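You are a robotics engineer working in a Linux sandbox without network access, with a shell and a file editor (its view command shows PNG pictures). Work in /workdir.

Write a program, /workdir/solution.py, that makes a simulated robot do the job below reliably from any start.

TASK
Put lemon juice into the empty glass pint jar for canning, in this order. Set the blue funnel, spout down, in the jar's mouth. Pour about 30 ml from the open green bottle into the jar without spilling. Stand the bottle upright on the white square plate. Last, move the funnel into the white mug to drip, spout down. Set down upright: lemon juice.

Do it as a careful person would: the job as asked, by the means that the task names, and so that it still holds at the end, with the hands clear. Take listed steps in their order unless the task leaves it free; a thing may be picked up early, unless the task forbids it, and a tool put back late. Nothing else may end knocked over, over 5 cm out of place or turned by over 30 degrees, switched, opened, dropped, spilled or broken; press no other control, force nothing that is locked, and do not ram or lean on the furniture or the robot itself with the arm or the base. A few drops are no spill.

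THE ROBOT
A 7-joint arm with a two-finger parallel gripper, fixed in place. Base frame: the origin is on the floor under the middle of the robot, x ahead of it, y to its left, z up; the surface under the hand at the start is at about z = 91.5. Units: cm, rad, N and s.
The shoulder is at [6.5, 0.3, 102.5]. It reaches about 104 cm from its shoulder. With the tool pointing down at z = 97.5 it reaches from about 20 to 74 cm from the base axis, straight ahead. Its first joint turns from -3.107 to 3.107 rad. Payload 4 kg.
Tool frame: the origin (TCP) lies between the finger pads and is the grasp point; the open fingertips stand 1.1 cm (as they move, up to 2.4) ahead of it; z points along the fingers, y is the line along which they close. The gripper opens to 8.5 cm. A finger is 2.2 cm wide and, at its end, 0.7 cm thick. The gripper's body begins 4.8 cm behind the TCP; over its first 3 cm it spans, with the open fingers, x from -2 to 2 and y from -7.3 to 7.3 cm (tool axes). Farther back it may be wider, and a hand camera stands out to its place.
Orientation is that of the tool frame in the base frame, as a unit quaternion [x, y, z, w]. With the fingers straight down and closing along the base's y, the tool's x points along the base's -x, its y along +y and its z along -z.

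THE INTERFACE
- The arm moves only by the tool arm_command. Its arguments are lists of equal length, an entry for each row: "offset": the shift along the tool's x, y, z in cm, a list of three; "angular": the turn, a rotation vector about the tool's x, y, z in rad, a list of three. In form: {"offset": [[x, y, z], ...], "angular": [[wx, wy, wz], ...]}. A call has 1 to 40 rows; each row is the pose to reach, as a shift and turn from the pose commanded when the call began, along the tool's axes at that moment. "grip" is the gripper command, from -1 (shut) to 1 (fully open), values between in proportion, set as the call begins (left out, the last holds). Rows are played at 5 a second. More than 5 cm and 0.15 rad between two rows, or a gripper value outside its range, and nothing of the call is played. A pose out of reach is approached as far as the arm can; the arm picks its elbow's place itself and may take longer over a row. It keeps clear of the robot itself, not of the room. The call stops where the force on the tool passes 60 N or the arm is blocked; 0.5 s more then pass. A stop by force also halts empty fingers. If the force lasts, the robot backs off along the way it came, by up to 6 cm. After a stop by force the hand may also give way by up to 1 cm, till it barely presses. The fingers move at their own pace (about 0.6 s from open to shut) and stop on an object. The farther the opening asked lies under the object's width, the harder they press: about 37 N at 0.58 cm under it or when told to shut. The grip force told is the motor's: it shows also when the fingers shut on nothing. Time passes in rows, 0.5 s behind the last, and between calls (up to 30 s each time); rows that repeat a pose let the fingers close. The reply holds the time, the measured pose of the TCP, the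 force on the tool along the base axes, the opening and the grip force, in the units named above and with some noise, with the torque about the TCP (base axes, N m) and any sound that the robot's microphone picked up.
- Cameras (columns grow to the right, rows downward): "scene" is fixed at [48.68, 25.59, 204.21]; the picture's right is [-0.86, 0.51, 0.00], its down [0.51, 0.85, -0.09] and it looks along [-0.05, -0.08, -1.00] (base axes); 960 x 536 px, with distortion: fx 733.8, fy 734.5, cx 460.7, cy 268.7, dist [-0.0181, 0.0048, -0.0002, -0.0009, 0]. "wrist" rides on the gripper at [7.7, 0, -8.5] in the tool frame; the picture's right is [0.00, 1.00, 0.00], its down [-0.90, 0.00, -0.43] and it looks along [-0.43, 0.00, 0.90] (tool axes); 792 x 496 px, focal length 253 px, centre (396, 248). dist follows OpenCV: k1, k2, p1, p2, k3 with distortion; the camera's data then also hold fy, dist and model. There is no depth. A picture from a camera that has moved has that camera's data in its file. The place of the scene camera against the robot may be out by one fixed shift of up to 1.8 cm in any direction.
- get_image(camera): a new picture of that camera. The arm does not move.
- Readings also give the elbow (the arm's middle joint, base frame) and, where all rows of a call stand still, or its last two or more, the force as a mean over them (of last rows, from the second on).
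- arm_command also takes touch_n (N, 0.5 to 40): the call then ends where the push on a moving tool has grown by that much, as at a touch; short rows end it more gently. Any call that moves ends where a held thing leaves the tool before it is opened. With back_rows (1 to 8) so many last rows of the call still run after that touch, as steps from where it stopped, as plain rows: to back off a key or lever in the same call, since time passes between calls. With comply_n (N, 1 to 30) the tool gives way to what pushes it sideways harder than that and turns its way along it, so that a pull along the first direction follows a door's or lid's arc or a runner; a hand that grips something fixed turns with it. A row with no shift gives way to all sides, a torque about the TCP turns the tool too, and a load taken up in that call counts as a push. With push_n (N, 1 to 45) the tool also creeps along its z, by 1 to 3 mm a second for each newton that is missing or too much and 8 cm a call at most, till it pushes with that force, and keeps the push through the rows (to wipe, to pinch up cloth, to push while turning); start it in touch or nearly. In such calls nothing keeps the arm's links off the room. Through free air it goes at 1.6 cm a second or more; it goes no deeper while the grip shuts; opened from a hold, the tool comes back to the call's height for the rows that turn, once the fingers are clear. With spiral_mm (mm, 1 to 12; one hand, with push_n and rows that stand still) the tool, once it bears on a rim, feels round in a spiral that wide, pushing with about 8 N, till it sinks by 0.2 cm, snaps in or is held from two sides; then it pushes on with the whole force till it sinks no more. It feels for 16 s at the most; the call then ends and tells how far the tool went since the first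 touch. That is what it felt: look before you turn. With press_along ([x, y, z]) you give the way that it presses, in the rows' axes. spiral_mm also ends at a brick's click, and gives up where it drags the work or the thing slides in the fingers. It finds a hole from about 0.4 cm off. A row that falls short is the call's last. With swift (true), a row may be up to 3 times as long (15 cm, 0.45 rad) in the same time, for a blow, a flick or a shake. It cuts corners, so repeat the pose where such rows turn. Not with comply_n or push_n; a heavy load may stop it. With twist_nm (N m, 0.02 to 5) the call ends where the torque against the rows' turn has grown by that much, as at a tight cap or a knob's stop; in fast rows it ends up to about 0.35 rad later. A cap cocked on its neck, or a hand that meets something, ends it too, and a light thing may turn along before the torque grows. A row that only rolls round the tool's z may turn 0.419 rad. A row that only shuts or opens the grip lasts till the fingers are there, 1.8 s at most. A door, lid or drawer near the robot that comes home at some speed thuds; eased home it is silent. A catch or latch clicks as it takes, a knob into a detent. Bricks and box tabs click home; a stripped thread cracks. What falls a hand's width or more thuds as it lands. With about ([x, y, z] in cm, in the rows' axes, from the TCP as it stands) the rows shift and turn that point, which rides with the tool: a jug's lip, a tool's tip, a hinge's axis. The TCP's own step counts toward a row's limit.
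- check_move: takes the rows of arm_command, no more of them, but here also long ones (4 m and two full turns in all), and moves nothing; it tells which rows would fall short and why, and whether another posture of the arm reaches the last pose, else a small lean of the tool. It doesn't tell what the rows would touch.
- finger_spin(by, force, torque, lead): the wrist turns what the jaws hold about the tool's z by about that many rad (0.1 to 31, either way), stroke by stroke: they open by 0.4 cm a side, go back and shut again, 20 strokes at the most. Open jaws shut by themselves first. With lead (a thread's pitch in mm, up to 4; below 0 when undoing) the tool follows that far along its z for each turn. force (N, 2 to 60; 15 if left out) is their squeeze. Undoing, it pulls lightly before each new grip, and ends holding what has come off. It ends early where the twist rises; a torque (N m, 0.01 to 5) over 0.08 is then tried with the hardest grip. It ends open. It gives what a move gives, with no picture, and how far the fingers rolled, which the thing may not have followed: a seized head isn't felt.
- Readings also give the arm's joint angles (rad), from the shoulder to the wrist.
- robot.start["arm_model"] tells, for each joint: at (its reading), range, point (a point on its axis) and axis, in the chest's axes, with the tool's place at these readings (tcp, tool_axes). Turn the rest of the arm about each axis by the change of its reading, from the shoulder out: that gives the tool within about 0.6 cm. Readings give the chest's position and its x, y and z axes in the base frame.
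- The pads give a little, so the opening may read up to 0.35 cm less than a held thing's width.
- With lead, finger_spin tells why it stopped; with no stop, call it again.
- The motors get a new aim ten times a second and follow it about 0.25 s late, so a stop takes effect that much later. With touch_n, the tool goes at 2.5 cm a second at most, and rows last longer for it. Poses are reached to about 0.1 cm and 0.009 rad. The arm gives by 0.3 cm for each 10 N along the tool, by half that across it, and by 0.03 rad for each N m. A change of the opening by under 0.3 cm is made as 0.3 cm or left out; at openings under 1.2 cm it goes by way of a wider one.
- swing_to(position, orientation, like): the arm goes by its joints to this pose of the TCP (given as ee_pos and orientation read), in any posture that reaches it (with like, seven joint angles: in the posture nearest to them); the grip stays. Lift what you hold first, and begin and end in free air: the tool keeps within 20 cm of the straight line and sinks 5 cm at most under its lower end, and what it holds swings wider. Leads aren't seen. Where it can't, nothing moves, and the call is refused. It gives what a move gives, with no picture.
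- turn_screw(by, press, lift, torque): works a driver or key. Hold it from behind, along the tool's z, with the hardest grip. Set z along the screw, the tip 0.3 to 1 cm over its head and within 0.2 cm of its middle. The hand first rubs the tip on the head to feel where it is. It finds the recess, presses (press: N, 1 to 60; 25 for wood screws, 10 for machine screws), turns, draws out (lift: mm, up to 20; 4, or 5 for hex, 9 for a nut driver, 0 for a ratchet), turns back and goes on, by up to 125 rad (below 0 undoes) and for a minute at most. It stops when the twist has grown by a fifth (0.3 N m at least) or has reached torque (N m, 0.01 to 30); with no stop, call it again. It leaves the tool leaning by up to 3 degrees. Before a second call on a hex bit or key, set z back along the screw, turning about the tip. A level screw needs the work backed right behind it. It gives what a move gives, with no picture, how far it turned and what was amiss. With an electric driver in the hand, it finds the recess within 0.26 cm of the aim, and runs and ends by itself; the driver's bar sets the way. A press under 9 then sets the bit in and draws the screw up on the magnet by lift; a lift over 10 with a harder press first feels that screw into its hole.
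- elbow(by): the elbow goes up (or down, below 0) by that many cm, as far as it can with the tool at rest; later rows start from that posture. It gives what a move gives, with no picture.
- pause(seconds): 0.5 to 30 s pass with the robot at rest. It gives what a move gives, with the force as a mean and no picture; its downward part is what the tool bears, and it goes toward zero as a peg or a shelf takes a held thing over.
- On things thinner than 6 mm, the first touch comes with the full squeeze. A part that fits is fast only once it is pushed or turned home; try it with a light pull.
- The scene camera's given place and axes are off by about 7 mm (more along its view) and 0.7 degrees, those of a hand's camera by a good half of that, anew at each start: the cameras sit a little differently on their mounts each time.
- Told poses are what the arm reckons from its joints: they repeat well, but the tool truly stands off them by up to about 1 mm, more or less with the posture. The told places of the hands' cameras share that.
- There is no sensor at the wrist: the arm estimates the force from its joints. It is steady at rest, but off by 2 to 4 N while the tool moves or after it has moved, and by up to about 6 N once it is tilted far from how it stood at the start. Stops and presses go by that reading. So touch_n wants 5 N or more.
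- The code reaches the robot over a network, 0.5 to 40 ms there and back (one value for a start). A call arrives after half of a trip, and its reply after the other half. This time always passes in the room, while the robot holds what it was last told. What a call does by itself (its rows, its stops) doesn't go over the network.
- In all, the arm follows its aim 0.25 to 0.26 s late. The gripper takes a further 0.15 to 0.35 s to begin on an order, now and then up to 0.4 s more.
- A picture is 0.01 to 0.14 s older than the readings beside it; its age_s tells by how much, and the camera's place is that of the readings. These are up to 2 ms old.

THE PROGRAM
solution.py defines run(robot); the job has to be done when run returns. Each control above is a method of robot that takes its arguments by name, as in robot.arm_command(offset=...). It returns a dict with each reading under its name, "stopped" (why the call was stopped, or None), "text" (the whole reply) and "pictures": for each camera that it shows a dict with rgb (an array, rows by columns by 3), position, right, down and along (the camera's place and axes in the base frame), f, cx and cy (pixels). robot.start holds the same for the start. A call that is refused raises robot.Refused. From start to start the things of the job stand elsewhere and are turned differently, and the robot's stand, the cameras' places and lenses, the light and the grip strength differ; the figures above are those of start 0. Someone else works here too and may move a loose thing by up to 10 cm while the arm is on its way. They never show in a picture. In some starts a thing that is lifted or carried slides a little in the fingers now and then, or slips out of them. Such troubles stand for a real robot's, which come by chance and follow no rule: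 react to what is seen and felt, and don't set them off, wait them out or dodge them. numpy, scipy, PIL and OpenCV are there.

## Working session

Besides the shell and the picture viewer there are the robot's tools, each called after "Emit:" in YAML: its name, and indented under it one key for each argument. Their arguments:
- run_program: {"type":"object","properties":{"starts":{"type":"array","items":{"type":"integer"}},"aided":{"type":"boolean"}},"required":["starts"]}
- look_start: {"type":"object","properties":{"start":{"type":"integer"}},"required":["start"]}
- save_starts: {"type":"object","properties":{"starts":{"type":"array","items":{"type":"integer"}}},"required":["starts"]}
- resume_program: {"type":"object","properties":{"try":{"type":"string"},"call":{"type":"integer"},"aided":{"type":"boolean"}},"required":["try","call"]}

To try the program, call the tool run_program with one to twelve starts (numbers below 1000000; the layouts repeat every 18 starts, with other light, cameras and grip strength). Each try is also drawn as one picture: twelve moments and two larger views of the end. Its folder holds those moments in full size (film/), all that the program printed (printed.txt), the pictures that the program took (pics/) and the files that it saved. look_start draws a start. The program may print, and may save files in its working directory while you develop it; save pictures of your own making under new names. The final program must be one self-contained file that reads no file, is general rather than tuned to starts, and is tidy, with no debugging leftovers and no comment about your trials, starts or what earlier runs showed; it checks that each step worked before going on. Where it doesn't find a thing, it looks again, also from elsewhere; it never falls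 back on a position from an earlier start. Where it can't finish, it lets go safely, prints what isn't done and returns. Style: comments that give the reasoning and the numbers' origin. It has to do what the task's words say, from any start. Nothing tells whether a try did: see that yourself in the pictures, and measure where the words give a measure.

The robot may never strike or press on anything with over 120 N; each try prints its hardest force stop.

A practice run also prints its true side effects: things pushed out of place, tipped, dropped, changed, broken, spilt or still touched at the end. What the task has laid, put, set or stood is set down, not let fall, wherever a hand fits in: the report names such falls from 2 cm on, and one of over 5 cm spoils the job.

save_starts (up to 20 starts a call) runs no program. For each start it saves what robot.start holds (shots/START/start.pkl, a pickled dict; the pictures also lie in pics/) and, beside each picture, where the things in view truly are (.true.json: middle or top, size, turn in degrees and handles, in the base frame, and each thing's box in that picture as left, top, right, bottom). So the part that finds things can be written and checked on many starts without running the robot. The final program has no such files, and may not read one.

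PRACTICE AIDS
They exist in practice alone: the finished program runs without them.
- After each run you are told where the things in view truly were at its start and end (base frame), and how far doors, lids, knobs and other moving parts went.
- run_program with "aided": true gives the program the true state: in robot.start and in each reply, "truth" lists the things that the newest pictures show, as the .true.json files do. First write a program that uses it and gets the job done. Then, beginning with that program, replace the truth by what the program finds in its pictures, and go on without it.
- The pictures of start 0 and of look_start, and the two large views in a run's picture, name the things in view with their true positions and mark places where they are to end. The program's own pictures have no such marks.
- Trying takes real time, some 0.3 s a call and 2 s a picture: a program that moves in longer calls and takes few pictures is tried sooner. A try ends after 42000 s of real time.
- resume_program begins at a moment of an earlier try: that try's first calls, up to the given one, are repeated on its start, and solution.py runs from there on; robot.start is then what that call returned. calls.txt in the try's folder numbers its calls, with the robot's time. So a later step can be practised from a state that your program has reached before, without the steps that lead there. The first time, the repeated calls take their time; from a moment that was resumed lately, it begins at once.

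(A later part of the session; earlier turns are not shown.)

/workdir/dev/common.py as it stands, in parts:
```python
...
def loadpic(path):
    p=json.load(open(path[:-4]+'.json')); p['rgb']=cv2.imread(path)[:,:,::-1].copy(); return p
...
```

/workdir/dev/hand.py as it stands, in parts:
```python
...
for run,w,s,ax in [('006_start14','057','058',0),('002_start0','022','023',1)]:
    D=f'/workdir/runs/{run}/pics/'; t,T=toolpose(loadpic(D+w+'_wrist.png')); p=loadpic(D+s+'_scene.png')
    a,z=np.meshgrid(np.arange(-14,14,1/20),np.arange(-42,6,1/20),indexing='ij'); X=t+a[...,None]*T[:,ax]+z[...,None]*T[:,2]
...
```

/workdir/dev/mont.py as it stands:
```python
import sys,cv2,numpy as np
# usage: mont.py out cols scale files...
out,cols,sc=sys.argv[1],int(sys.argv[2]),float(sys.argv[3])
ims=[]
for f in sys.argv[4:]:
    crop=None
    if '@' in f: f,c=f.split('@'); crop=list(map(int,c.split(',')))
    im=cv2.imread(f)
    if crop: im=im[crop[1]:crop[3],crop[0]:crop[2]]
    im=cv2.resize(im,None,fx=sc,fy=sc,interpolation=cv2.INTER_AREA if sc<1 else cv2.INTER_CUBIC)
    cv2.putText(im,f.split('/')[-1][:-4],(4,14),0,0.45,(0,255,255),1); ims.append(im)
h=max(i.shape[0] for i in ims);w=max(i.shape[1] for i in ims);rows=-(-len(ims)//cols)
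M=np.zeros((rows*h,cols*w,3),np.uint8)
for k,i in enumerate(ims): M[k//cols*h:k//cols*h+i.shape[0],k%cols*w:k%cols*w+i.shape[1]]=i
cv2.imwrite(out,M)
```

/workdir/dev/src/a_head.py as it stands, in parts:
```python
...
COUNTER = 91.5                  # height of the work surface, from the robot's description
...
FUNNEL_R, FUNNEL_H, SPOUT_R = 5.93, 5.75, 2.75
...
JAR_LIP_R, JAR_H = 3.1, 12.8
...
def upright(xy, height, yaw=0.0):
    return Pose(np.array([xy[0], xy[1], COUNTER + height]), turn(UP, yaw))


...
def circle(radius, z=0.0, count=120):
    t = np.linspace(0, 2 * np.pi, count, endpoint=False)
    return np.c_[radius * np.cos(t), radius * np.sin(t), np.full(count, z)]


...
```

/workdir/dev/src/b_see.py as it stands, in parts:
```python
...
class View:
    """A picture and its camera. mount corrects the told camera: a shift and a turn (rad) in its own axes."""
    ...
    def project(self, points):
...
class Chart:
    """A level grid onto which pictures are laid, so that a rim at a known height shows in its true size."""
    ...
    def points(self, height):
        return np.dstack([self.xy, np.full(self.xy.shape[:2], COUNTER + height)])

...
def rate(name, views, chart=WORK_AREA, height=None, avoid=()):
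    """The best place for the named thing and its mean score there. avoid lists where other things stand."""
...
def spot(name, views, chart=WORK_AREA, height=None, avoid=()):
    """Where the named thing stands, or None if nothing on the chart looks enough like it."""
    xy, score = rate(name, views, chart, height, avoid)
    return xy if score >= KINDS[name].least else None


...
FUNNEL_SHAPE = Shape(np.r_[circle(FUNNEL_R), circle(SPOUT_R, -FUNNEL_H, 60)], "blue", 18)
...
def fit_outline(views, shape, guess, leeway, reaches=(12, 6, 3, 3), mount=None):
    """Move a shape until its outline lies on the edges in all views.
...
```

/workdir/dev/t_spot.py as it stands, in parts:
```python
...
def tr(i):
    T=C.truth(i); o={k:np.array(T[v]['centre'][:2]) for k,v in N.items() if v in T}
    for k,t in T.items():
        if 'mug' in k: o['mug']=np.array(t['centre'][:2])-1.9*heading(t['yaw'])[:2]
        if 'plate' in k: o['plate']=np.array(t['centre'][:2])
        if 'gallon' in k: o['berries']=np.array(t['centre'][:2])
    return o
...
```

Emit:
run_program:
  starts: [0,5,13,16]
  aided: true

```text
start 0: the program ran to its end; ended at 90 s after 66 calls; force stops 0; side effects: none; picture: runs/011_start0/film.png
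truly, at the start (base frame, cm): canning funnel middle [47.7, 4.5, 94.4], turned 11.0 degrees; pint jar middle [52.8, 18.7, 97.9], turned -180.0 degrees; lemon juice bottle middle [52.5, 29.0, 103.7], turned 20.0 degrees; square plate middle [70.3, 3.3, 92.6], turned -86.0 degrees; mug middle [37.5, 18.9, 96.2], turned -30.0 degrees; bubble remover middle [56.7, -9.4, 91.8], turned 0.0 degrees; bottle cap middle [37.0, 30.0, 92.2], turned -90.0 degrees
truly, at the end (base frame, cm): canning funnel middle [47.7, 4.5, 94.4], turned 11.0 degrees; pint jar middle [52.8, 18.7, 97.9], turned -180.0 degrees; lemon juice bottle middle [52.5, 29.0, 103.7], turned 20.0 degrees; square plate middle [70.3, 3.3, 92.6], turned -86.0 degrees; mug middle [37.5, 18.9, 96.2], turned -30.0 degrees; bubble remover middle [56.7, -9.4, 91.8], turned 0.0 degrees
truly, parts that move: rubber strap turns from 0 (shut) to 120 (open) degrees: 0 at the start, 0 to 0 on the way, 0 at the end
#11 survey t20 f[47.67  4.52 97.26] bottle[52.43 29.07] plate[70.28  3.51] berries[88.96 -1.43] mug[35.87 19.69] jar[52.59 18.86] st41.2
Trying again, as there is no place from which the bottle can be served.
#22 survey t34 f[47.71  4.53 97.24] bottle[52.53 29.  ] plate[70.31  3.58] berries[88.82 -1.6 ] mug[35.91 19.8 ] jar[52.68 18.73] st41.2
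Trying again, as there is no place from which the bottle can be served.
#33 survey t48 f[47.66  4.47 97.26] bottle[52.51 29.01] plate[70.28  3.38] berries[88.93 -1.64] mug[35.88 19.68] jar[52.68 18.76] st41.2
Trying again, as there is no place from which the bottle can be served.
#44 survey t62 f[47.7   4.61 97.25] bottle[52.49 29.1 ] plate[70.29  3.68] berries[88.82 -1.39] mug[35.91 19.87] jar[52.67 18.86] st41.2
Trying again, as there is no place from which the bottle can be served.
#55 survey t76 f[47.65  4.53 97.27] bottle[52.47 29.04] plate[70.27  3.5 ] berries[89.1  -1.61] mug[35.88 19.7 ] jar[52.6  18.81] st41.2
Trying again, as there is no place from which the bottle can be served.
#66 survey t90 f[47.77  4.59 97.25] bottle[52.53 29.1 ] plate[70.39  3.61] berries[89.   -1.42] mug[35.92 19.88] jar[52.74 18.85] st41.2
Trying again, as there is no place from which the bottle can be served.
Not done: set the funnel in the jar, pour the juice, stand the bottle on the plate, move the funnel into the mug.

start 5: the program ran to its end; ended at 504 s after 314 calls; force stops 0; side effects: none; picture: runs/011_start5/film.png
truly, at the start (base frame, cm): canning funnel middle [49.7, -6.9, 94.4], turned 111.0 degrees; pint jar middle [48.3, 19.7, 97.9], turned 20.0 degrees; lemon juice bottle middle [37.9, 11.7, 103.7], turned 175.0 degrees; square plate middle [70.3, -6.7, 92.6], turned -86.0 degrees; mug middle [34.6, -12.2, 96.2], turned -122.0 degrees; bottle cap middle [37.0, 20.0, 92.2], turned -90.0 degrees
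truly, at the end (base frame, cm): canning funnel middle [48.4, 19.8, 105.1], turned 149.0 degrees; pint jar middle [48.3, 19.7, 97.9], turned 20.0 degrees; lemon juice bottle middle [37.9, 11.7, 103.7], turned 175.0 degrees; square plate middle [70.3, -6.7, 92.6], turned -86.0 degrees; mug middle [34.6, -12.2, 96.2], turned -122.0 degrees; bottle cap middle [37.0, 20.0, 92.2], turned -90.0 degrees; salt jar middle [76.5, 18.7, 95.4], turned -70.0 degrees; rubber strap middle [82.5, 30.4, 109.1], turned to 0.0 degrees (shut 0.0, open 120.0); bubble remover middle [56.7, -19.4, 91.8], turned 0.0 degrees; teaspoon measure middle [82.4, 16.2, 91.8], turned -88.0 degrees; tablespoon measure middle [85.4, 17.3, 92.1], turned -55.0 degrees; paper towel middle [86.4, 5.5, 92.3], its own corners [[82.9, 9.1, 92.5], [83.4, 3.2, 94.0], [90.1, 1.9, 92.7], [90.3, 8.5, 91.5]], 88% lying open; half-gallon jar middle [87.8, -11.3, 102.7], turned -84.0 degrees
truly, parts that move: rubber strap turns from 0 (shut) to 120 (open) degrees: 0 at the start, 0 to 0 on the way, 0 at the end
.38 108.64] lean0.2 [-1.45  5.43  0.47]  T[47.5, 20.3, 108.6] tilt1 z[105.7, 111.6]
  #253 STOP stopped in row 6: the force on the tool changed by as much as was aske [42.25, 20.35, 110.53]
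#253 lower 2.208632313763218
#255 held f [ 47.84  20.37 108.71] lean0.4 [-1.48  5.45  0.47]  T[47.9, 20.3, 108.7] tilt1 z[105.7, 111.7]
  #257 STOP stopped in row 6: the force on the tool changed by as much as was aske [42.06, 20.56, 110.5]
#257 lower 2.181237420616526
#259 held f [ 47.72  20.56 108.69] lean0.3 [-1.48  5.45  0.47]  T[47.7, 20.5, 108.7] tilt0 z[105.7, 111.6]
  #261 STOP stopped in row 6: the force on the tool changed by as much as was aske [41.8, 20.66, 110.52]
#261 lower 2.2006278494115747
#263 held f [ 47.39  20.6  108.68] lean0.1 [-1.46  5.44  0.46]  T[47.4, 20.6, 108.7] tilt0 z[105.7, 111.6]
  #265 STOP stopped in row 5: the force on the tool changed by as much as was aske [41.66, 20.41, 110.55]
#265 lower 2.2417561386310894
#267 held f [ 47.25  20.32 108.7 ] lean0.0 [-1.45  5.44  0.45]  T[47.2, 20.3, 108.7] tilt1 z[105.7, 111.7]
  #269 STOP stopped in row 6: the force on the tool changed by as much as was aske [41.82, 20.11, 110.54]
#269 lower 2.244464274963832
#271 held f [ 47.43  20.07 108.7 ] lean0.0 [-1.44  5.45  0.48]  T[47.4, 20.1, 108.7] tilt1 z[105.7, 111.7]
  #273 STOP stopped in row 6: the force on the tool changed by as much as was aske [42.11, 20.14, 110.53]
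#273 lower 2.1997411674610987
Trying again, as the spout does not go into the jar.
  #281 STOP stopped in row 6: the force on the tool changed by as much as was aske [49.6, 2.43, 97.68]
#281 lower 0.43465381985002693
#294 survey t467 f[51.04 -3.02 97.42] bottle[37.86 11.76] plate[70.48 -6.33] berries[ 89.18 -11.78] mug[ 35.65 -10.72] jar[48.28 19.9 ] st31.2
route the funnel: gap0.4 cost7.1 
#296 funnel [51.12 -3.06 94.44] lean0.3  T[51.0, -3.1, 94.4] tilt0 z[91.5, 97.3]
#298 funnel [51.1  -3.05 94.45] lean0.2  T[51.0, -3.1, 94.4] tilt0 z[91.5, 97.3]
#303 held f [51.16 -3.16 95.95] lean0.4 [-1.49 -5.4   0.07]  T[51.1, -3.2, 95.9] tilt0 z[92.9, 98.8]
route the jar: gap0.4 cost4.7 
#307 held f [ 43.33  23.86 108.89] lean0.2 [-1.53 -5.35  0.03]  T[43.2, 23.8, 108.8] tilt0 z[105.9, 111.7]
#310 held f [ 48.48  19.75 108.87] lean0.1 [-1.49 -5.34 -0.  ]  T[48.4, 19.7, 108.7] tilt0 z[105.8, 111.6]
#312 lower None
#314 seated [48.49 19.75]  T[48.3, 19.7, 97.9] tilt0 z[91.5, 104.3]
Not done: set the funnel in the jar, pour the juice, stand the bottle on the plate, move the funnel into the mug.

start 13: the program ran to its end; ended at 301 s after 154 calls; force stops 0; side effects: none; picture: runs/011_start13/film.png
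truly, at the start (base frame, cm): canning funnel middle [51.9, 3.5, 94.4], turned 174.0 degrees; pint jar middle [51.3, 30.7, 97.9], turned -71.0 degrees; lemon juice bottle middle [65.1, 32.4, 103.7], turned -46.0 degrees; square plate middle [75.3, 3.3, 92.6], turned -86.0 degrees; mug middle [37.4, 10.2, 96.2], turned -160.0 degrees; bottle cap middle [42.0, 30.0, 92.2], turned -90.0 degrees
truly, at the end (base frame, cm): canning funnel middle [39.2, 10.6, 101.7], turned 124.0 degrees; pint jar middle [51.3, 30.7, 97.9], turned -71.0 degrees; lemon juice bottle middle [75.5, 3.1, 104.1], turned -87.0 degrees; square plate middle [75.3, 3.3, 92.6], turned -86.0 degrees; mug middle [37.4, 10.2, 96.2], turned -160.0 degrees; bubble remover middle [61.7, -9.4, 91.8], turned 0.0 degrees
truly, parts that move: rubber strap turns from 0 (shut) to 120 (open) degrees: 0 at the start, 0 to 0 on the way, 0 at the end
 30.73 114.26] lean0.5 [-0.46 -0.1  15.19]  T[38.7, 30.6, 114.0] tilt1 z[101.7, 126.3]
#59 juice 794.8
#62 held b [ 38.43  30.58 113.12] lean67.6 [-0.41  0.02 15.58]  T[38.2, 30.5, 113.0] tilt68 z[103.5, 122.6]
#62 funnel [ 51.41  30.58 105.08] lean0.3  T[51.2, 30.6, 105.1] tilt0 z[102.1, 108.0]
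#68 held b [ 38.57  30.91 114.06] lean3.3 [-0.46 -0.12 15.7 ]  T[38.7, 30.7, 113.8] tilt1 z[101.5, 126.1]
#68 juice 757.0
route the plate: gap2.5 cost2.8 
Trying again, as the bottle is not properly in the fingers.
  #80 STOP stopped in row 4: the force on the tool changed by as much as was aske [65.18, 32.2, 109.41]
  #81 STOP stopped in row 3: the force on the tool changed by as much as was aske [65.14, 32.29, 109.4]
#81 lower 2.7018293916919447
#94 survey t203 f[ 51.52  30.76 107.93] bottle[65.16 33.5 ] plate[75.43  3.39] berries[95.54 -1.76] mug[39.3 10.7] jar[51.52 30.76] st41.2
route the bottle: gap2.2 cost2.9 
#97 bottle [65.13 33.09]  T[65.0, 33.5, 103.7] tilt0 z[91.5, 115.8]
#99 bottle [65.04 33.46]  T[65.0, 33.5, 103.7] tilt0 z[91.5, 115.8]
#104 held b [ 64.8   33.69 104.84] lean1.8 [-0.22 -0.1  15.17]  T[64.9, 33.6, 104.6] tilt0 z[92.4, 116.8]
route the plate: gap4.9 cost0.4 
#108 held b [ 75.34   3.32 107.4 ] lean0.8 [-0.21 -0.12 15.12]  T[75.4, 3.2, 107.1] tilt2 z[94.8, 119.5]
  #110 STOP stopped in row 6: the force on the tool changed by as much as was aske [75.45, 3.2, 107.3]
#110 lower 1.0813111403674185
#123 survey t255 f[ 51.53  30.79 107.92] bottle[76.07  3.06] plate[75.43  3.39] berries[96.24 -1.08] mug[39.3 10.7] jar[51.53 30.79] st41.2
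route the funnel: gap3.6 cost2.0 
#125 funnel [ 51.52  30.68 105.05] lean0.5  T[51.4, 30.7, 105.1] tilt0 z[102.1, 108.0]
#127 funnel [ 51.53  30.71 105.08] lean0.3  T[51.4, 30.7, 105.1] tilt0 z[102.1, 108.0]
#132 held f [ 51.59  31.01 106.45] lean0.6 [-2.97 -5.13  0.2 ]  T[51.4, 30.6, 106.6] tilt1 z[103.6, 109.6]
route the mug: gap3.6 cost1.5 
#136 held f [ 38.61  16.7  110.17] lean1.0 [-2.83 -4.78 -0.02]  T[38.5, 16.7, 110.1] tilt1 z[107.1, 113.1]
#139 held f [ 39.18  10.48 105.48] lean0.2 [-2.84 -4.78 -0.06]  T[39.1, 10.5, 105.4] tilt0 z[102.4, 108.4]
  #141 STOP stopped in row 11: the force on the tool changed by as much as was ask [36.51, 5.69, 104.6]
#141 lower 0.20821287155408186
#143 seated [39.27 10.44]  T[37.4, 10.2, 96.2] tilt0 z[91.5, 101.0]
#154 survey t301 f[ 39.17  10.83 104.64] bottle[76.08  3.06] plate[75.43  3.39] berries[96.41 -1.17] mug[39.17 10.83] jar[51.37 30.64] st41.2
Done: 38 ml poured.

start 16: the program ran to its end; ended at 434 s after 248 calls; force stops 0; side effects: none; picture: runs/011_start16/film.png
truly, at the start (base frame, cm): canning funnel middle [43.0, 1.9, 94.4], turned 178.0 degrees; pint jar middle [62.7, 30.3, 97.9], turned 35.0 degrees; lemon juice bottle middle [48.7, 31.3, 103.7], turned -77.0 degrees; square plate middle [70.3, 3.3, 92.6], turned -86.0 degrees; mug middle [32.9, 19.9, 96.2], turned -30.0 degrees; bubble remover middle [56.7, -9.4, 91.8], turned 0.0 degrees
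truly, at the end (base frame, cm): canning funnel middle [31.4, 20.6, 101.7], turned -151.0 degrees; pint jar middle [62.7, 30.3, 97.9], turned 35.0 degrees; lemon juice bottle middle [70.0, 2.2, 104.1], turned -74.0 degrees; square plate middle [70.3, 3.3, 92.6], turned -86.0 degrees; mug middle [32.9, 19.9, 96.2], turned -30.0 degrees; bottle cap middle [37.0, 30.0, 92.2], turned -90.0 degrees; bubble remover middle [56.7, -9.4, 91.8], turned 0.0 degrees; second range knob middle [33.0, 50.0, 107.0], turned to 0.0 degrees (shut 0.0, open 270.0); first range knob middle [23.0, 50.0, 107.0], turned to 0.0 degrees (shut 0.0, open 270.0)
truly, parts that move: second range knob turns from 0 (shut) to 270 (open) degrees: 0 at the start, 0 to 0 on the way, 0 at the end; first range knob turns from 0 (shut) to 270 (open) degrees: 0 at the start, 0 to 0 on the way, 0 at the end; rubber strap turns from 0 (shut) to 120 (open) degrees: 0 at the start, 0 to 0 on the way, 0 at the end
84  0.11]  T[61.7, 36.9, 125.2] tilt0 z[122.3, 128.2]
#168 held f [ 62.69  30.34 108.7 ] lean3.0 [-2.86 -4.95  0.37]  T[62.8, 30.2, 108.7] tilt3 z[105.4, 112.0]
  #170 STOP stopped in row 11: the force on the tool changed by as much as was ask [59.82, 25.05, 108.74]
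#170 lower 0.5194583548603049
#172 seated [62.68 30.05]  T[62.7, 30.3, 97.9] tilt0 z[91.5, 104.3]
#183 survey t312 f[ 62.68  30.49 107.87] bottle[48.63 31.37] plate[70.28  3.71] berries[89.14 -1.38] mug[31.27 20.74] jar[62.68 30.49] st41.2
route the bottle: gap2.6 cost4.2 
#186 bottle [48.49 30.66]  T[48.7, 31.3, 103.7] tilt0 z[91.5, 115.8]
#188 bottle [48.55 31.03]  T[48.7, 31.3, 103.7] tilt0 z[91.5, 115.8]
#193 held b [ 48.73  31.99 104.79] lean2.6 [-0.79  0.02 15.18]  T[48.8, 31.6, 104.6] tilt1 z[92.3, 116.9]
#195 held b [ 48.73  31.88 104.86] lean1.6 [-0.72  0.02 15.11]  T[48.8, 31.6, 104.6] tilt1 z[92.3, 116.9]
#195 juice 781.2
route the pouring place: gap2.6 cost2.7 (110, 1)
#200 held b [ 50.69  26.16 114.15] lean0.2 [-0.71  0.02 15.16]  T[50.9, 25.9, 114.0] tilt2 z[101.6, 126.3]
#200 juice 782.2
#203 held b [ 50.84  26.17 113.39] lean68.7 [-0.74  0.03 15.1 ]  T[50.8, 25.8, 113.3] tilt69 z[104.1, 122.5]
#203 funnel [ 62.68  30.4  105.06] lean0.5  T[62.7, 30.3, 105.1] tilt0 z[102.2, 108.0]
#209 held b [ 50.77  26.06 114.08] lean0.3 [-0.72  0.01 15.17]  T[51.0, 25.8, 113.9] tilt3 z[101.5, 126.3]
#209 juice 744.1
route the plate: gap2.7 cost1.7 
#213 held b [ 70.47   3.76 106.94] lean1.7 [-0.76  0.06 15.58]  T[70.4, 3.3, 106.7] tilt3 z[94.3, 119.1]
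  #215 STOP stopped in row 5: the force on the tool changed by as much as was aske [70.12, 3.02, 107.89]
#215 lower 1.2132742909140006
#228 survey t401 f[ 62.68  30.54 107.84] bottle[70.34  2.43] plate[70.28  3.71] berries[89.78 -1.19] mug[31.26 20.7 ] jar[62.68 30.54] st41.2
route the funnel: gap2.4 cost2.4 
#230 funnel [ 62.67  30.34 105.1 ] lean0.9  T[62.7, 30.3, 105.1] tilt0 z[102.2, 108.0]
#232 funnel [ 62.64  30.43 105.01] lean0.2  T[62.7, 30.3, 105.1] tilt0 z[102.2, 108.0]
#237 held f [ 62.81  30.99 106.11] lean2.3 [-3.11 -5.45  0.4 ]  T[62.7, 30.2, 106.4] tilt1 z[103.5, 109.4]
route the mug: gap3.5 cost2.0 
#241 held f [ 27.21  26.18 109.08] lean3.7 [-3.07 -5.44  1.12]  T[27.3, 26.1, 109.1] tilt4 z[105.7, 112.5]
#244 held f [ 31.45  20.61 105.42] lean0.3 [-3.03 -5.39  1.08]  T[31.5, 20.5, 105.4] tilt0 z[102.5, 108.3]
#246 lower None
#248 seated [31.42 20.61]  T[32.9, 19.9, 96.2] tilt0 z[91.5, 101.0]
Not done: move the funnel into the mug.
```

```bash
cd /workdir/runs; head -16 011_start5/printed.txt | cut -c1-170; echo; grep -v "lower\|STOP" 011_start16/printed.txt | head -48 | cut -c1-150; echo; head -22 011_start13/printed.txt | cut -c1-150
```

```text
#11 survey t17 f[49.7  -6.74 97.26] bottle[37.61 11.74] plate[70.52 -6.24] berries[ 89.41 -11.82] mug[ 35.53 -10.55] jar[48.08 19.86] st31.2
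route the funnel: gap0.6 cost7.5 
#13 funnel [49.45 -6.73 94.43] lean0.8  T[49.7, -6.9, 94.4] tilt0 z[91.5, 97.3]
#15 funnel [49.38 -6.74 94.47] lean0.8  T[49.7, -6.9, 94.4] tilt0 z[91.5, 97.3]
#20 held f [49.74 -6.66 95.96] lean0.9 [-0.04  5.44  0.03]  T[49.7, -6.7, 95.9] tilt1 z[92.9, 98.9]
route the jar: gap0.5 cost5.8 
#24 held f [ 53.    16.09 113.38] lean0.1 [-0.06  5.45  0.12]  T[53.0, 16.1, 113.3] tilt0 z[110.4, 116.3]
#27 held f [ 47.32  20.48 108.82] lean0.2 [-0.03  5.47  0.15]  T[47.3, 20.5, 108.8] tilt0 z[105.8, 111.8]
  #29 STOP stopped in row 6: the force on the tool changed by as much as was aske [41.87, 20.42, 110.21]
#29 lower 2.20742668101164
#31 held f [ 47.33  20.5  108.7 ] lean0.2 [-0.04  5.49  0.17]  T[47.3, 20.5, 108.7] tilt1 z[105.7, 111.7]
  #33 STOP stopped in row 6: the force on the tool changed by as much as was aske [42.14, 20.47, 110.2]
#33 lower 2.1784479300365973
#35 held f [ 47.59  20.47 108.68] lean0.2 [-0.05  5.47  0.15]  T[47.6, 20.4, 108.6] tilt0 z[105.7, 111.6]
  #37 STOP stopped in row 7: the force on the tool changed by as much as was aske [42.01, 20.74, 110.22]
#37 lower 2.2161776565698403

#11 survey t19 f[43.    2.03 97.25] bottle[48.62 31.33] plate[70.21  3.67] berries[89.19 -1.38] mug[31.33 20.69] jar[62.46 30.61] st41.2
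route the funnel: gap3.7 cost6.4 
#13 funnel [43.02  2.03 94.29] lean0.4  T[43.0, 1.9, 94.4] tilt0 z[91.5, 97.3]
#15 funnel [43.06  2.1  94.35] lean0.1  T[43.0, 1.9, 94.4] tilt0 z[91.5, 97.3]
#20 held f [43.    1.95 95.89] lean0.5 [-3.97 -3.94  0.1 ]  T[43.0, 1.8, 95.9] tilt0 z[92.9, 98.8]
route the jar: gap3.7 cost4.8 
#24 held f [ 61.81  36.79 125.46] lean1.4 [-4.   -3.95  0.01]  T[61.9, 36.7, 125.5] tilt2 z[122.3, 128.6]
#27 held f [ 62.93  30.01 108.52] lean3.7 [-4.13 -4.03  0.5 ]  T[63.0, 29.9, 108.5] tilt4 z[105.1, 111.9]
#31 held f [ 62.66  29.86 108.7 ] lean0.1 [-4.11 -4.04  0.5 ]  T[62.7, 29.7, 108.7] tilt0 z[105.8, 111.6]
#35 held f [ 63.01  29.83 108.62] lean0.1 [-4.11 -4.02  0.5 ]  T[63.1, 29.7, 108.6] tilt0 z[105.7, 111.6]
#39 held f [ 62.91  30.06 108.62] lean0.3 [-4.13 -4.01  0.5 ]  T[63.0, 30.0, 108.7] tilt0 z[105.7, 111.6]
#43 held f [ 62.56  30.1  108.71] lean0.2 [-4.15 -4.01  0.45]  T[62.6, 30.0, 108.7] tilt0 z[105.8, 111.6]
#47 held f [ 62.43  29.8  108.73] lean0.1 [-4.11 -4.01  0.47]  T[62.5, 29.7, 108.7] tilt0 z[105.8, 111.7]
#51 held f [ 62.69  29.77 108.32] lean0.5 [-4.32 -4.13  0.83]  T[62.8, 29.7, 108.4] tilt1 z[105.4, 111.3]
Trying again, as the spout does not go into the jar.
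#74 survey t123 f[43.26  2.2  97.24] bottle[48.63 31.4 ] plate[70.29  3.72] berries[89.15 -1.37] mug[31.22 20.77] jar[62.52 30.61] st41.2
route the funnel: gap3.7 cost6.4 
#76 funnel [43.25  2.14 94.34] lean0.5  T[43.2, 2.1, 94.4] tilt0 z[91.5, 97.3]
#78 funnel [43.28  2.26 94.37] lean0.1  T[43.2, 2.1, 94.4] tilt0 z[91.5, 97.3]
#83 held f [43.21  2.13 95.93] lean0.3 [-3.92 -3.91  0.01]  T[43.2, 2.0, 95.9] tilt0 z[93.0, 98.9]
route the jar: gap3.7 cost4.8 
#87 held f [ 62.19  37.38 124.11] lean4.5 [-4.04 -4.27  1.65]  T[62.5, 37.1, 124.5] tilt4 z[121.1, 127.9]
#90 held f [ 63.04  29.75 109.35] lean3.4 [-4.36 -4.23  0.97]  T[63.1, 29.6, 109.4] tilt4 z[106.0, 112.8]
#94 held f [ 62.72  29.95 108.68] lean0.6 [-4.34 -4.22  0.96]  T[62.8, 29.8, 108.7] tilt0 z[105.7, 111.6]
#98 held f [ 62.98  29.93 108.65] lean0.1 [-4.31 -4.23  0.95]  T[63.1, 29.8, 108.7] tilt0 z[105.7, 111.6]
#102 held f [ 62.93  30.22 108.65] lean0.1 [-4.34 -4.24  0.98]  T[63.0, 30.1, 108.7] tilt0 z[105.7, 111.6]
#106 held f [ 62.63  30.15 108.66] lean0.2 [-4.33 -4.22  0.95]  T[62.7, 30.0, 108.7] tilt0 z[105.7, 111.6]
#110 held f [ 62.46  29.92 108.65] lean0.2 [-4.36 -4.21  0.93]  T[62.5, 29.8, 108.7] tilt0 z[105.7, 111.6]
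#114 held f [ 62.57  29.72 108.68] lean0.3 [-4.32 -4.2   0.94]  T[62.6, 29.6, 108.7] tilt0 z[105.8, 111.6]
Trying again, as the spout does not go into the jar.
#137 survey t226 f[47.47  6.96 97.25] bottle[48.64 31.39] plate[70.26  3.68] berries[89.18 -1.37] mug[31.31 20.69] jar[62.54 30.62] st41.2
route the funnel: gap3.7 cost5.8 
#139 funnel [47.48  6.92 94.34] lean0.4  T[47.5, 6.8, 94.4] tilt0 z[91.5, 97.3]
Trying again, as the funnel has been moved.
#152 survey t254 f[43.1  13.18 97.23] bottle[48.61 31.36] plate[70.3   3.71] berries[89.16 -1.37] mug[31.28 20.7 ] jar[62.51 30.6 ] st41.2
route the funnel: gap3.7 cost5.6 
#154 funnel [43.11 13.12 94.32] lean0.3  T[43.1, 13.1, 94.4] tilt0 z[91.5, 97.3]
#156 funnel [43.1 13.2 94.4] lean0.3  T[43.1, 13.1, 94.4] tilt0 z[91.5, 97.3]
#161 held f [43.19 13.06 95.84] lean0.3 [-2.88 -4.88  0.1 ]  T[43.2, 12.9, 95.8] tilt1 z[92.8, 98.8]
route the jar: gap3.7 cost4.5 
#165 held f [ 61.61  36.96 125.23] lean0.4 [-2.84 -4.84  0.11]  T[61.7, 36.9, 125.2] tilt0 z[122.3, 128.2]
#168 held f [ 62.69  30.34 108.7 ] lean3.0 [-2.86 -4.95  0.37]  T[62.8, 30.2, 108.7] tilt3 z[105.4, 112.0]
#172 seated [62.68 30.05]  T[62.7, 30.3, 97.9] tilt0 z[91.5, 104.3]
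#183 survey t312 f[ 62.68  30.49 107.87] bottle[48.63 31.37] plate[70.28  3.71] berries[89.14 -1.38] mug[31.27 20.74] jar[62.68 30.49] st41.2
route the bottle: gap2.6 cost4.2 
#186 bottle [48.49 30.66]  T[48.7, 31.3, 103.7] tilt0 z[91.5, 115.8]
#188 bottle [48.55 31.03]  T[48.7, 31.3, 103.7] tilt0 z[91.5, 115.8]
#193 held b [ 48.73  31.99 104.79] lean2.6 [-0.79  0.02 15.18]  T[48.8, 31.6, 104.6] tilt1 z[92.3, 116.9]

#11 survey t18 f[52.01  3.48 97.26] bottle[65.15 32.38] plate[75.43  3.42] berries[95.9  -1.59] mug[39.29 10.69] jar[51.41 30.76] st41.2
route the funnel: gap3.6 cost4.4 
#13 funnel [52.04  3.39 94.37] lean0.5  T[51.9, 3.5, 94.4] tilt0 z[91.5, 97.3]
#15 funnel [52.08  3.52 94.41] lean0.1  T[51.9, 3.5, 94.4] tilt0 z[91.5, 97.3]
#20 held f [51.93  3.35 95.93] lean0.9 [-3.95 -3.87 -0.01]  T[51.8, 3.4, 95.9] tilt1 z[92.9, 98.9]
route the jar: gap0.6 cost3.9 
#24 held f [ 56.48  34.77 108.66] lean3.0 [-3.93 -3.87 -0.  ]  T[56.5, 34.9, 108.6] tilt3 z[105.3, 111.9]
#27 held f [ 51.28  30.55 108.77] lean0.4 [-3.94 -3.9   0.07]  T[51.3, 30.6, 108.8] tilt0 z[105.8, 111.7]
#29 lower None
#31 seated [51.22 30.54]  T[51.3, 30.7, 97.9] tilt0 z[91.5, 104.3]
#42 survey t80 f[ 51.39  30.67 107.94] bottle[65.2  32.36] plate[75.41  3.38] berries[95.9 -1.6] mug[39.29 10.67] jar[51.39 30.67] st41.2
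route the bottle: gap2.2 cost7.9 
#45 bottle [65.18 31.96]  T[65.1, 32.4, 103.7] tilt0 z[91.5, 115.8]
#47 bottle [65.12 32.21]  T[65.1, 32.4, 103.7] tilt0 z[91.5, 115.8]
#52 held b [ 64.92  32.72 104.8 ] lean1.2 [-0.45 -0.08 15.19]  T[65.0, 32.6, 104.6] tilt0 z[92.4, 116.8]
#54 held b [ 64.95  32.69 104.82] lean0.9 [-0.44 -0.07 15.16]  T[65.0, 32.6, 104.6] tilt0 z[92.4, 116.8]
#54 juice 795.0
route the pouring place: gap2.4 cost5.5 (90, 1)
#59 held b [ 38.61  30.73 114.26] lean0.5 [-0.46 -0.1  15.19]  T[38.7, 30.6, 114.0] tilt1 z[101.7, 126.3]
#59 juice 794.8
#62 held b [ 38.43  30.58 113.12] lean67.6 [-0.41  0.02 15.58]  T[38.2, 30.5, 113.0] tilt68 z[103.5, 122.6]
#62 funnel [ 51.41  30.58 105.08] lean0.3  T[51.2, 30.6, 105.1] tilt0 z[102.1, 108.0]
```

```bash
cd /workdir/runs; for s in 5 16 13; do ls 011_start$s/pics/*wrist.png | sed 's/.*\///; s/_wrist.png//' | head -32 | tr '\n' ' '; echo; done; python ../dev/mont.py /tmp/m.png 3 2 011_start5/pics/029_wrist.png@270,80,530,300 011_start16/pics/029_wrist.png@330,80,590,300 011_start13/pics/029_wrist.png@370,80,630,300  011_start5/pics/032_wrist.png@270,120,530,340 011_start16/pics/032_wrist.png@270,120,530,340 011_start13/pics/032_wrist.png@270,120,530,340
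```

```text
000 006 008 011 013 016 018 024 029 033 038 042 047 052 057 061 083 085 087 090 093 095 101 106 109 113 118 122 127 131 136 155 
000 006 008 011 013 016 018 024 029 033 038 043 047 052 057 061 084 086 088 091 094 096 102 107 110 115 119 123 128 132 137 157 
000 006 008 011 013 016 018 024 029 033 045 047 050 052 057 059 065 068 074 078 086 091 110 112 114 116 120 122 128 132 143 145 [ WARN:0@0.041] global loadsave.cpp:275 findDecoder imread_('011_start5/pics/032_wrist.png'): can't open/read file: check file path/integrity
Traceback (most recent call last):
  File "/workdir/runs/../dev/mont.py", line 9, in <module>
    if crop: im=im[crop[1]:crop[3],crop[0]:crop[2]]
                ~~^^^^^^^^^^^^^^^^^^^^^^^^^^^^^^^^^
TypeError: 'NoneType' object is not subscriptable
```

View /tmp/m.png

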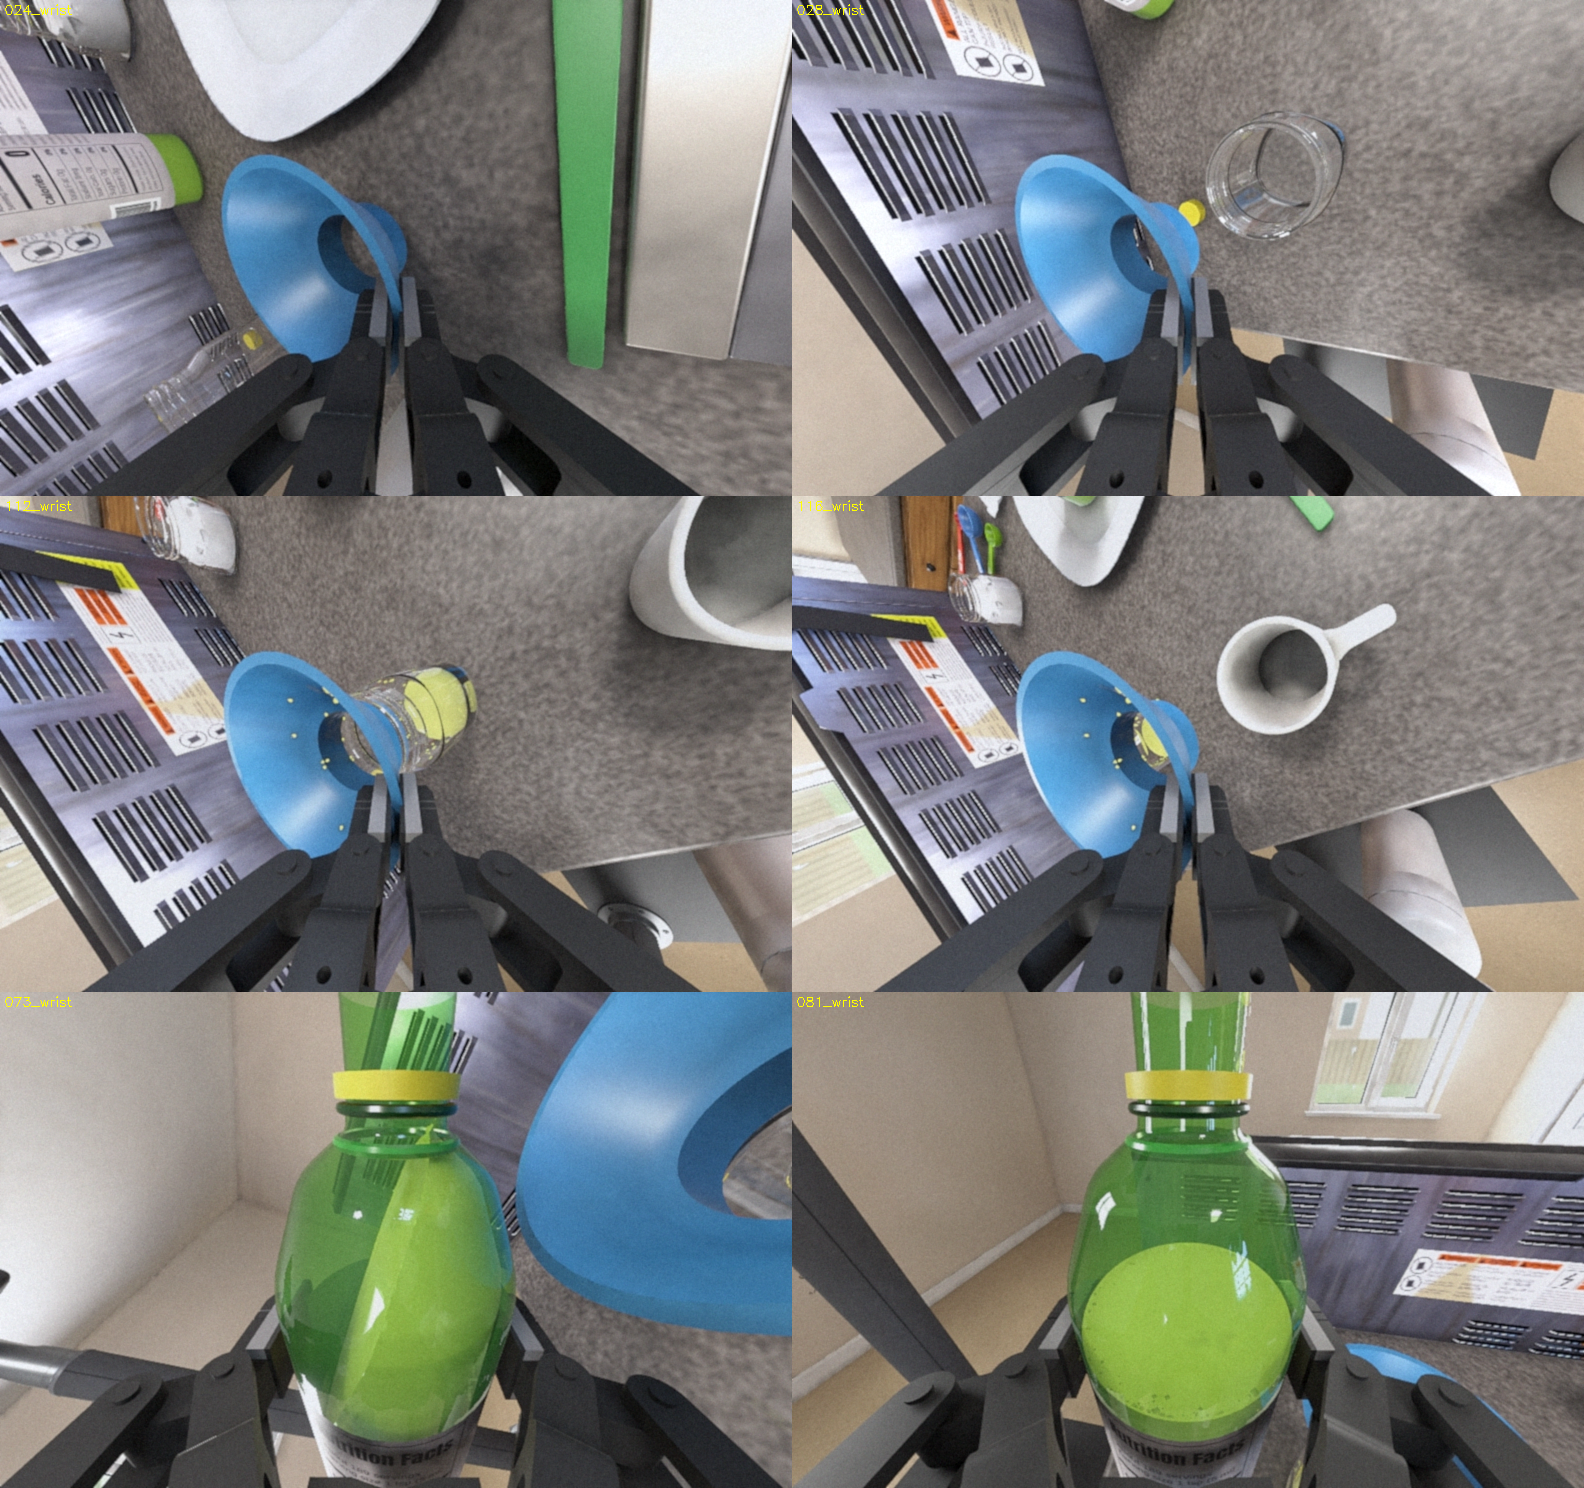

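```bash
cd /workdir/dev; cat > t_run.py <<'E'
import sys,glob,os; sys.path.insert(0,'/workdir/dev')
from t_spot import tr, C
for f in 'a_head b_see c_plan'.split(): exec(open(f'/workdir/dev/src/{f}.py').read())
def wr(run): return sorted(glob.glob(f'/workdir/runs/{run}/pics/*_wrist.png'))
def calib(run):
    F=wr(run); i=int(run.split('start')[1])%18; V=[View(C.loadpic(f)) for f in F[1:5]+[F[6]]]
    g=upright(rate('funnel',V[:4],Chart(tr(i)['funnel'],15))[0],FUNNEL_H)
    f=fit_outline(V[:4],FUNNEL_SHAPE,g,(1.5,.05,.3),mount=np.zeros(6))
    f=fit_outline(V,FUNNEL_SHAPE,f.pose,(1.5,.05,.3),mount=f.mount)
    return f.mount
def pic(run,n,m): return View(C.loadpic(f'/workdir/runs/{run}/pics/{n:03d}_wrist.png'),m)
def flat(v,xy,h,half=7,cell=.035,rings=()):
    ch=Chart(xy,half,cell); px=v.project(ch.points(h)).astype(np.float32)
    im=cv2.remap(v.picture['rgb'][...,::-1].copy(),px,None,cv2.INTER_CUBIC)
    for c,r,col in rings:
        for p in circle(r,0,40): cv2.circle(im,tuple(np.round((p[:2]+c-ch.xy[0,0])/cell).astype(int)),1,col,-1)
    return im
def grid(ims,cols,path):
    while len(ims)%cols: ims.append(ims[0]*0)
    cv2.imwrite(path,np.vstack([np.hstack(ims[k:k+cols]) for k in range(0,len(ims),cols)]))
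E
cat > /tmp/j.py <<'E'
import os; os.chdir('/workdir/dev'); exec(open('t_run.py').read())
ims=[]
for run,ns in (('010_start14',[28]),('011_start5',[29,106]),('011_start13',[29]),('011_start16',[29,107])):
    m=calib(run); T=tr(int(run.split('start')[1]))['jar']
    for n in ns:
        v=pic(run,n,m); xy=spot('jar',[v],Chart(T,15,.1)); print(run,n,m.round(3),(v.place-np.r_[T,COUNTER+JAR_H]).round(1),(xy-T).round(2))
        ims.append(flat(v,T,JAR_H,rings=[(T,3.1,(0,0,255))]))
grid(ims,3,'/tmp/m.png')
E
python /tmp/j.py
```

```text
010_start14 28 [ 0.062  0.102  1.41  -0.003  0.003 -0.005] [ 1.8 -4.9 14. ] [ 0.03 -0.17]
011_start5 29 [-0.285 -0.456 -0.03  -0.013  0.004 -0.004] [-5.4  4.3 19. ] [-1.    0.82]
011_start5 106 [-0.285 -0.456 -0.03  -0.013  0.004 -0.004] [-5.2  4.4 18.8] [-0.8   0.63]
011_start13 29 [-0.276 -0.223  0.632 -0.001  0.005  0.006] [-4.2 -3.6 14.1] [-0.06 -0.15]
011_start16 29 [ 0.194 -0.022 -0.281  0.001  0.002 -0.001] [ 0.5 -6.3 31.3] [-0.01 -0.48]
011_start16 107 [ 0.194 -0.022 -0.281  0.001  0.002 -0.001] [ 0.8 -6.3 31.1] [ 0.03 -0.4 ]
```

View /tmp/m.png

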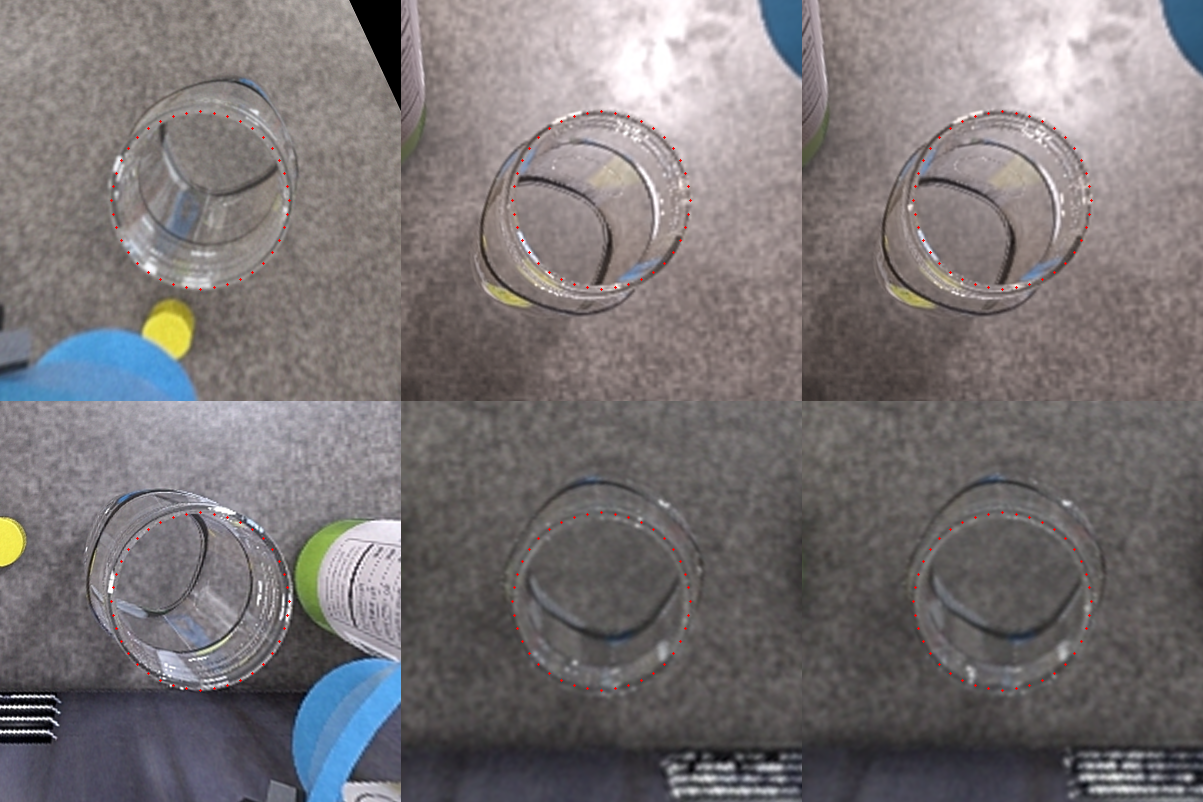

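```bash
cd /workdir/runs; python ../dev/mont.py /tmp/m.png 3 1 011_start13/pics/074_wrist.png@180,0,620,496 011_start13/pics/078_wrist.png@180,0,620,496 011_start13/pics/086_wrist.png@180,0,620,496 011_start13/pics/091_wrist.png@180,0,620,496 011_start13/pics/120_wrist.png@180,0,620,496  011_start13/pics/122_wrist.png@180,0,620,496; sed -n 66,90p 011_start13/calls.txt | tr '\n' ';'
```

```text
66 145.4 s arm_command;67 147.4 s pause;68 147.5 s get_image;69 149.6 s arm_command;70 157.3 s arm_command;71 160.0 s arm_command;72 160.1 s get_image;73 160.9 s arm_command;74 163.6 s arm_command;75 170.3 s arm_command;76 172.2 s arm_command;77 174.7 s arm_command;78 179.0 s arm_command;79 181.9 s arm_command;80 183.2 s arm_command;81 184.4 s arm_command;82 186.6 s arm_command;83 188.7 s arm_command;84 190.7 s arm_command;85 192.0 s arm_command;86 196.8 s swing_to;87 196.9 s get_image;88 196.9 s get_image;89 199.1 s arm_command;90 199.1 s get_image;
```

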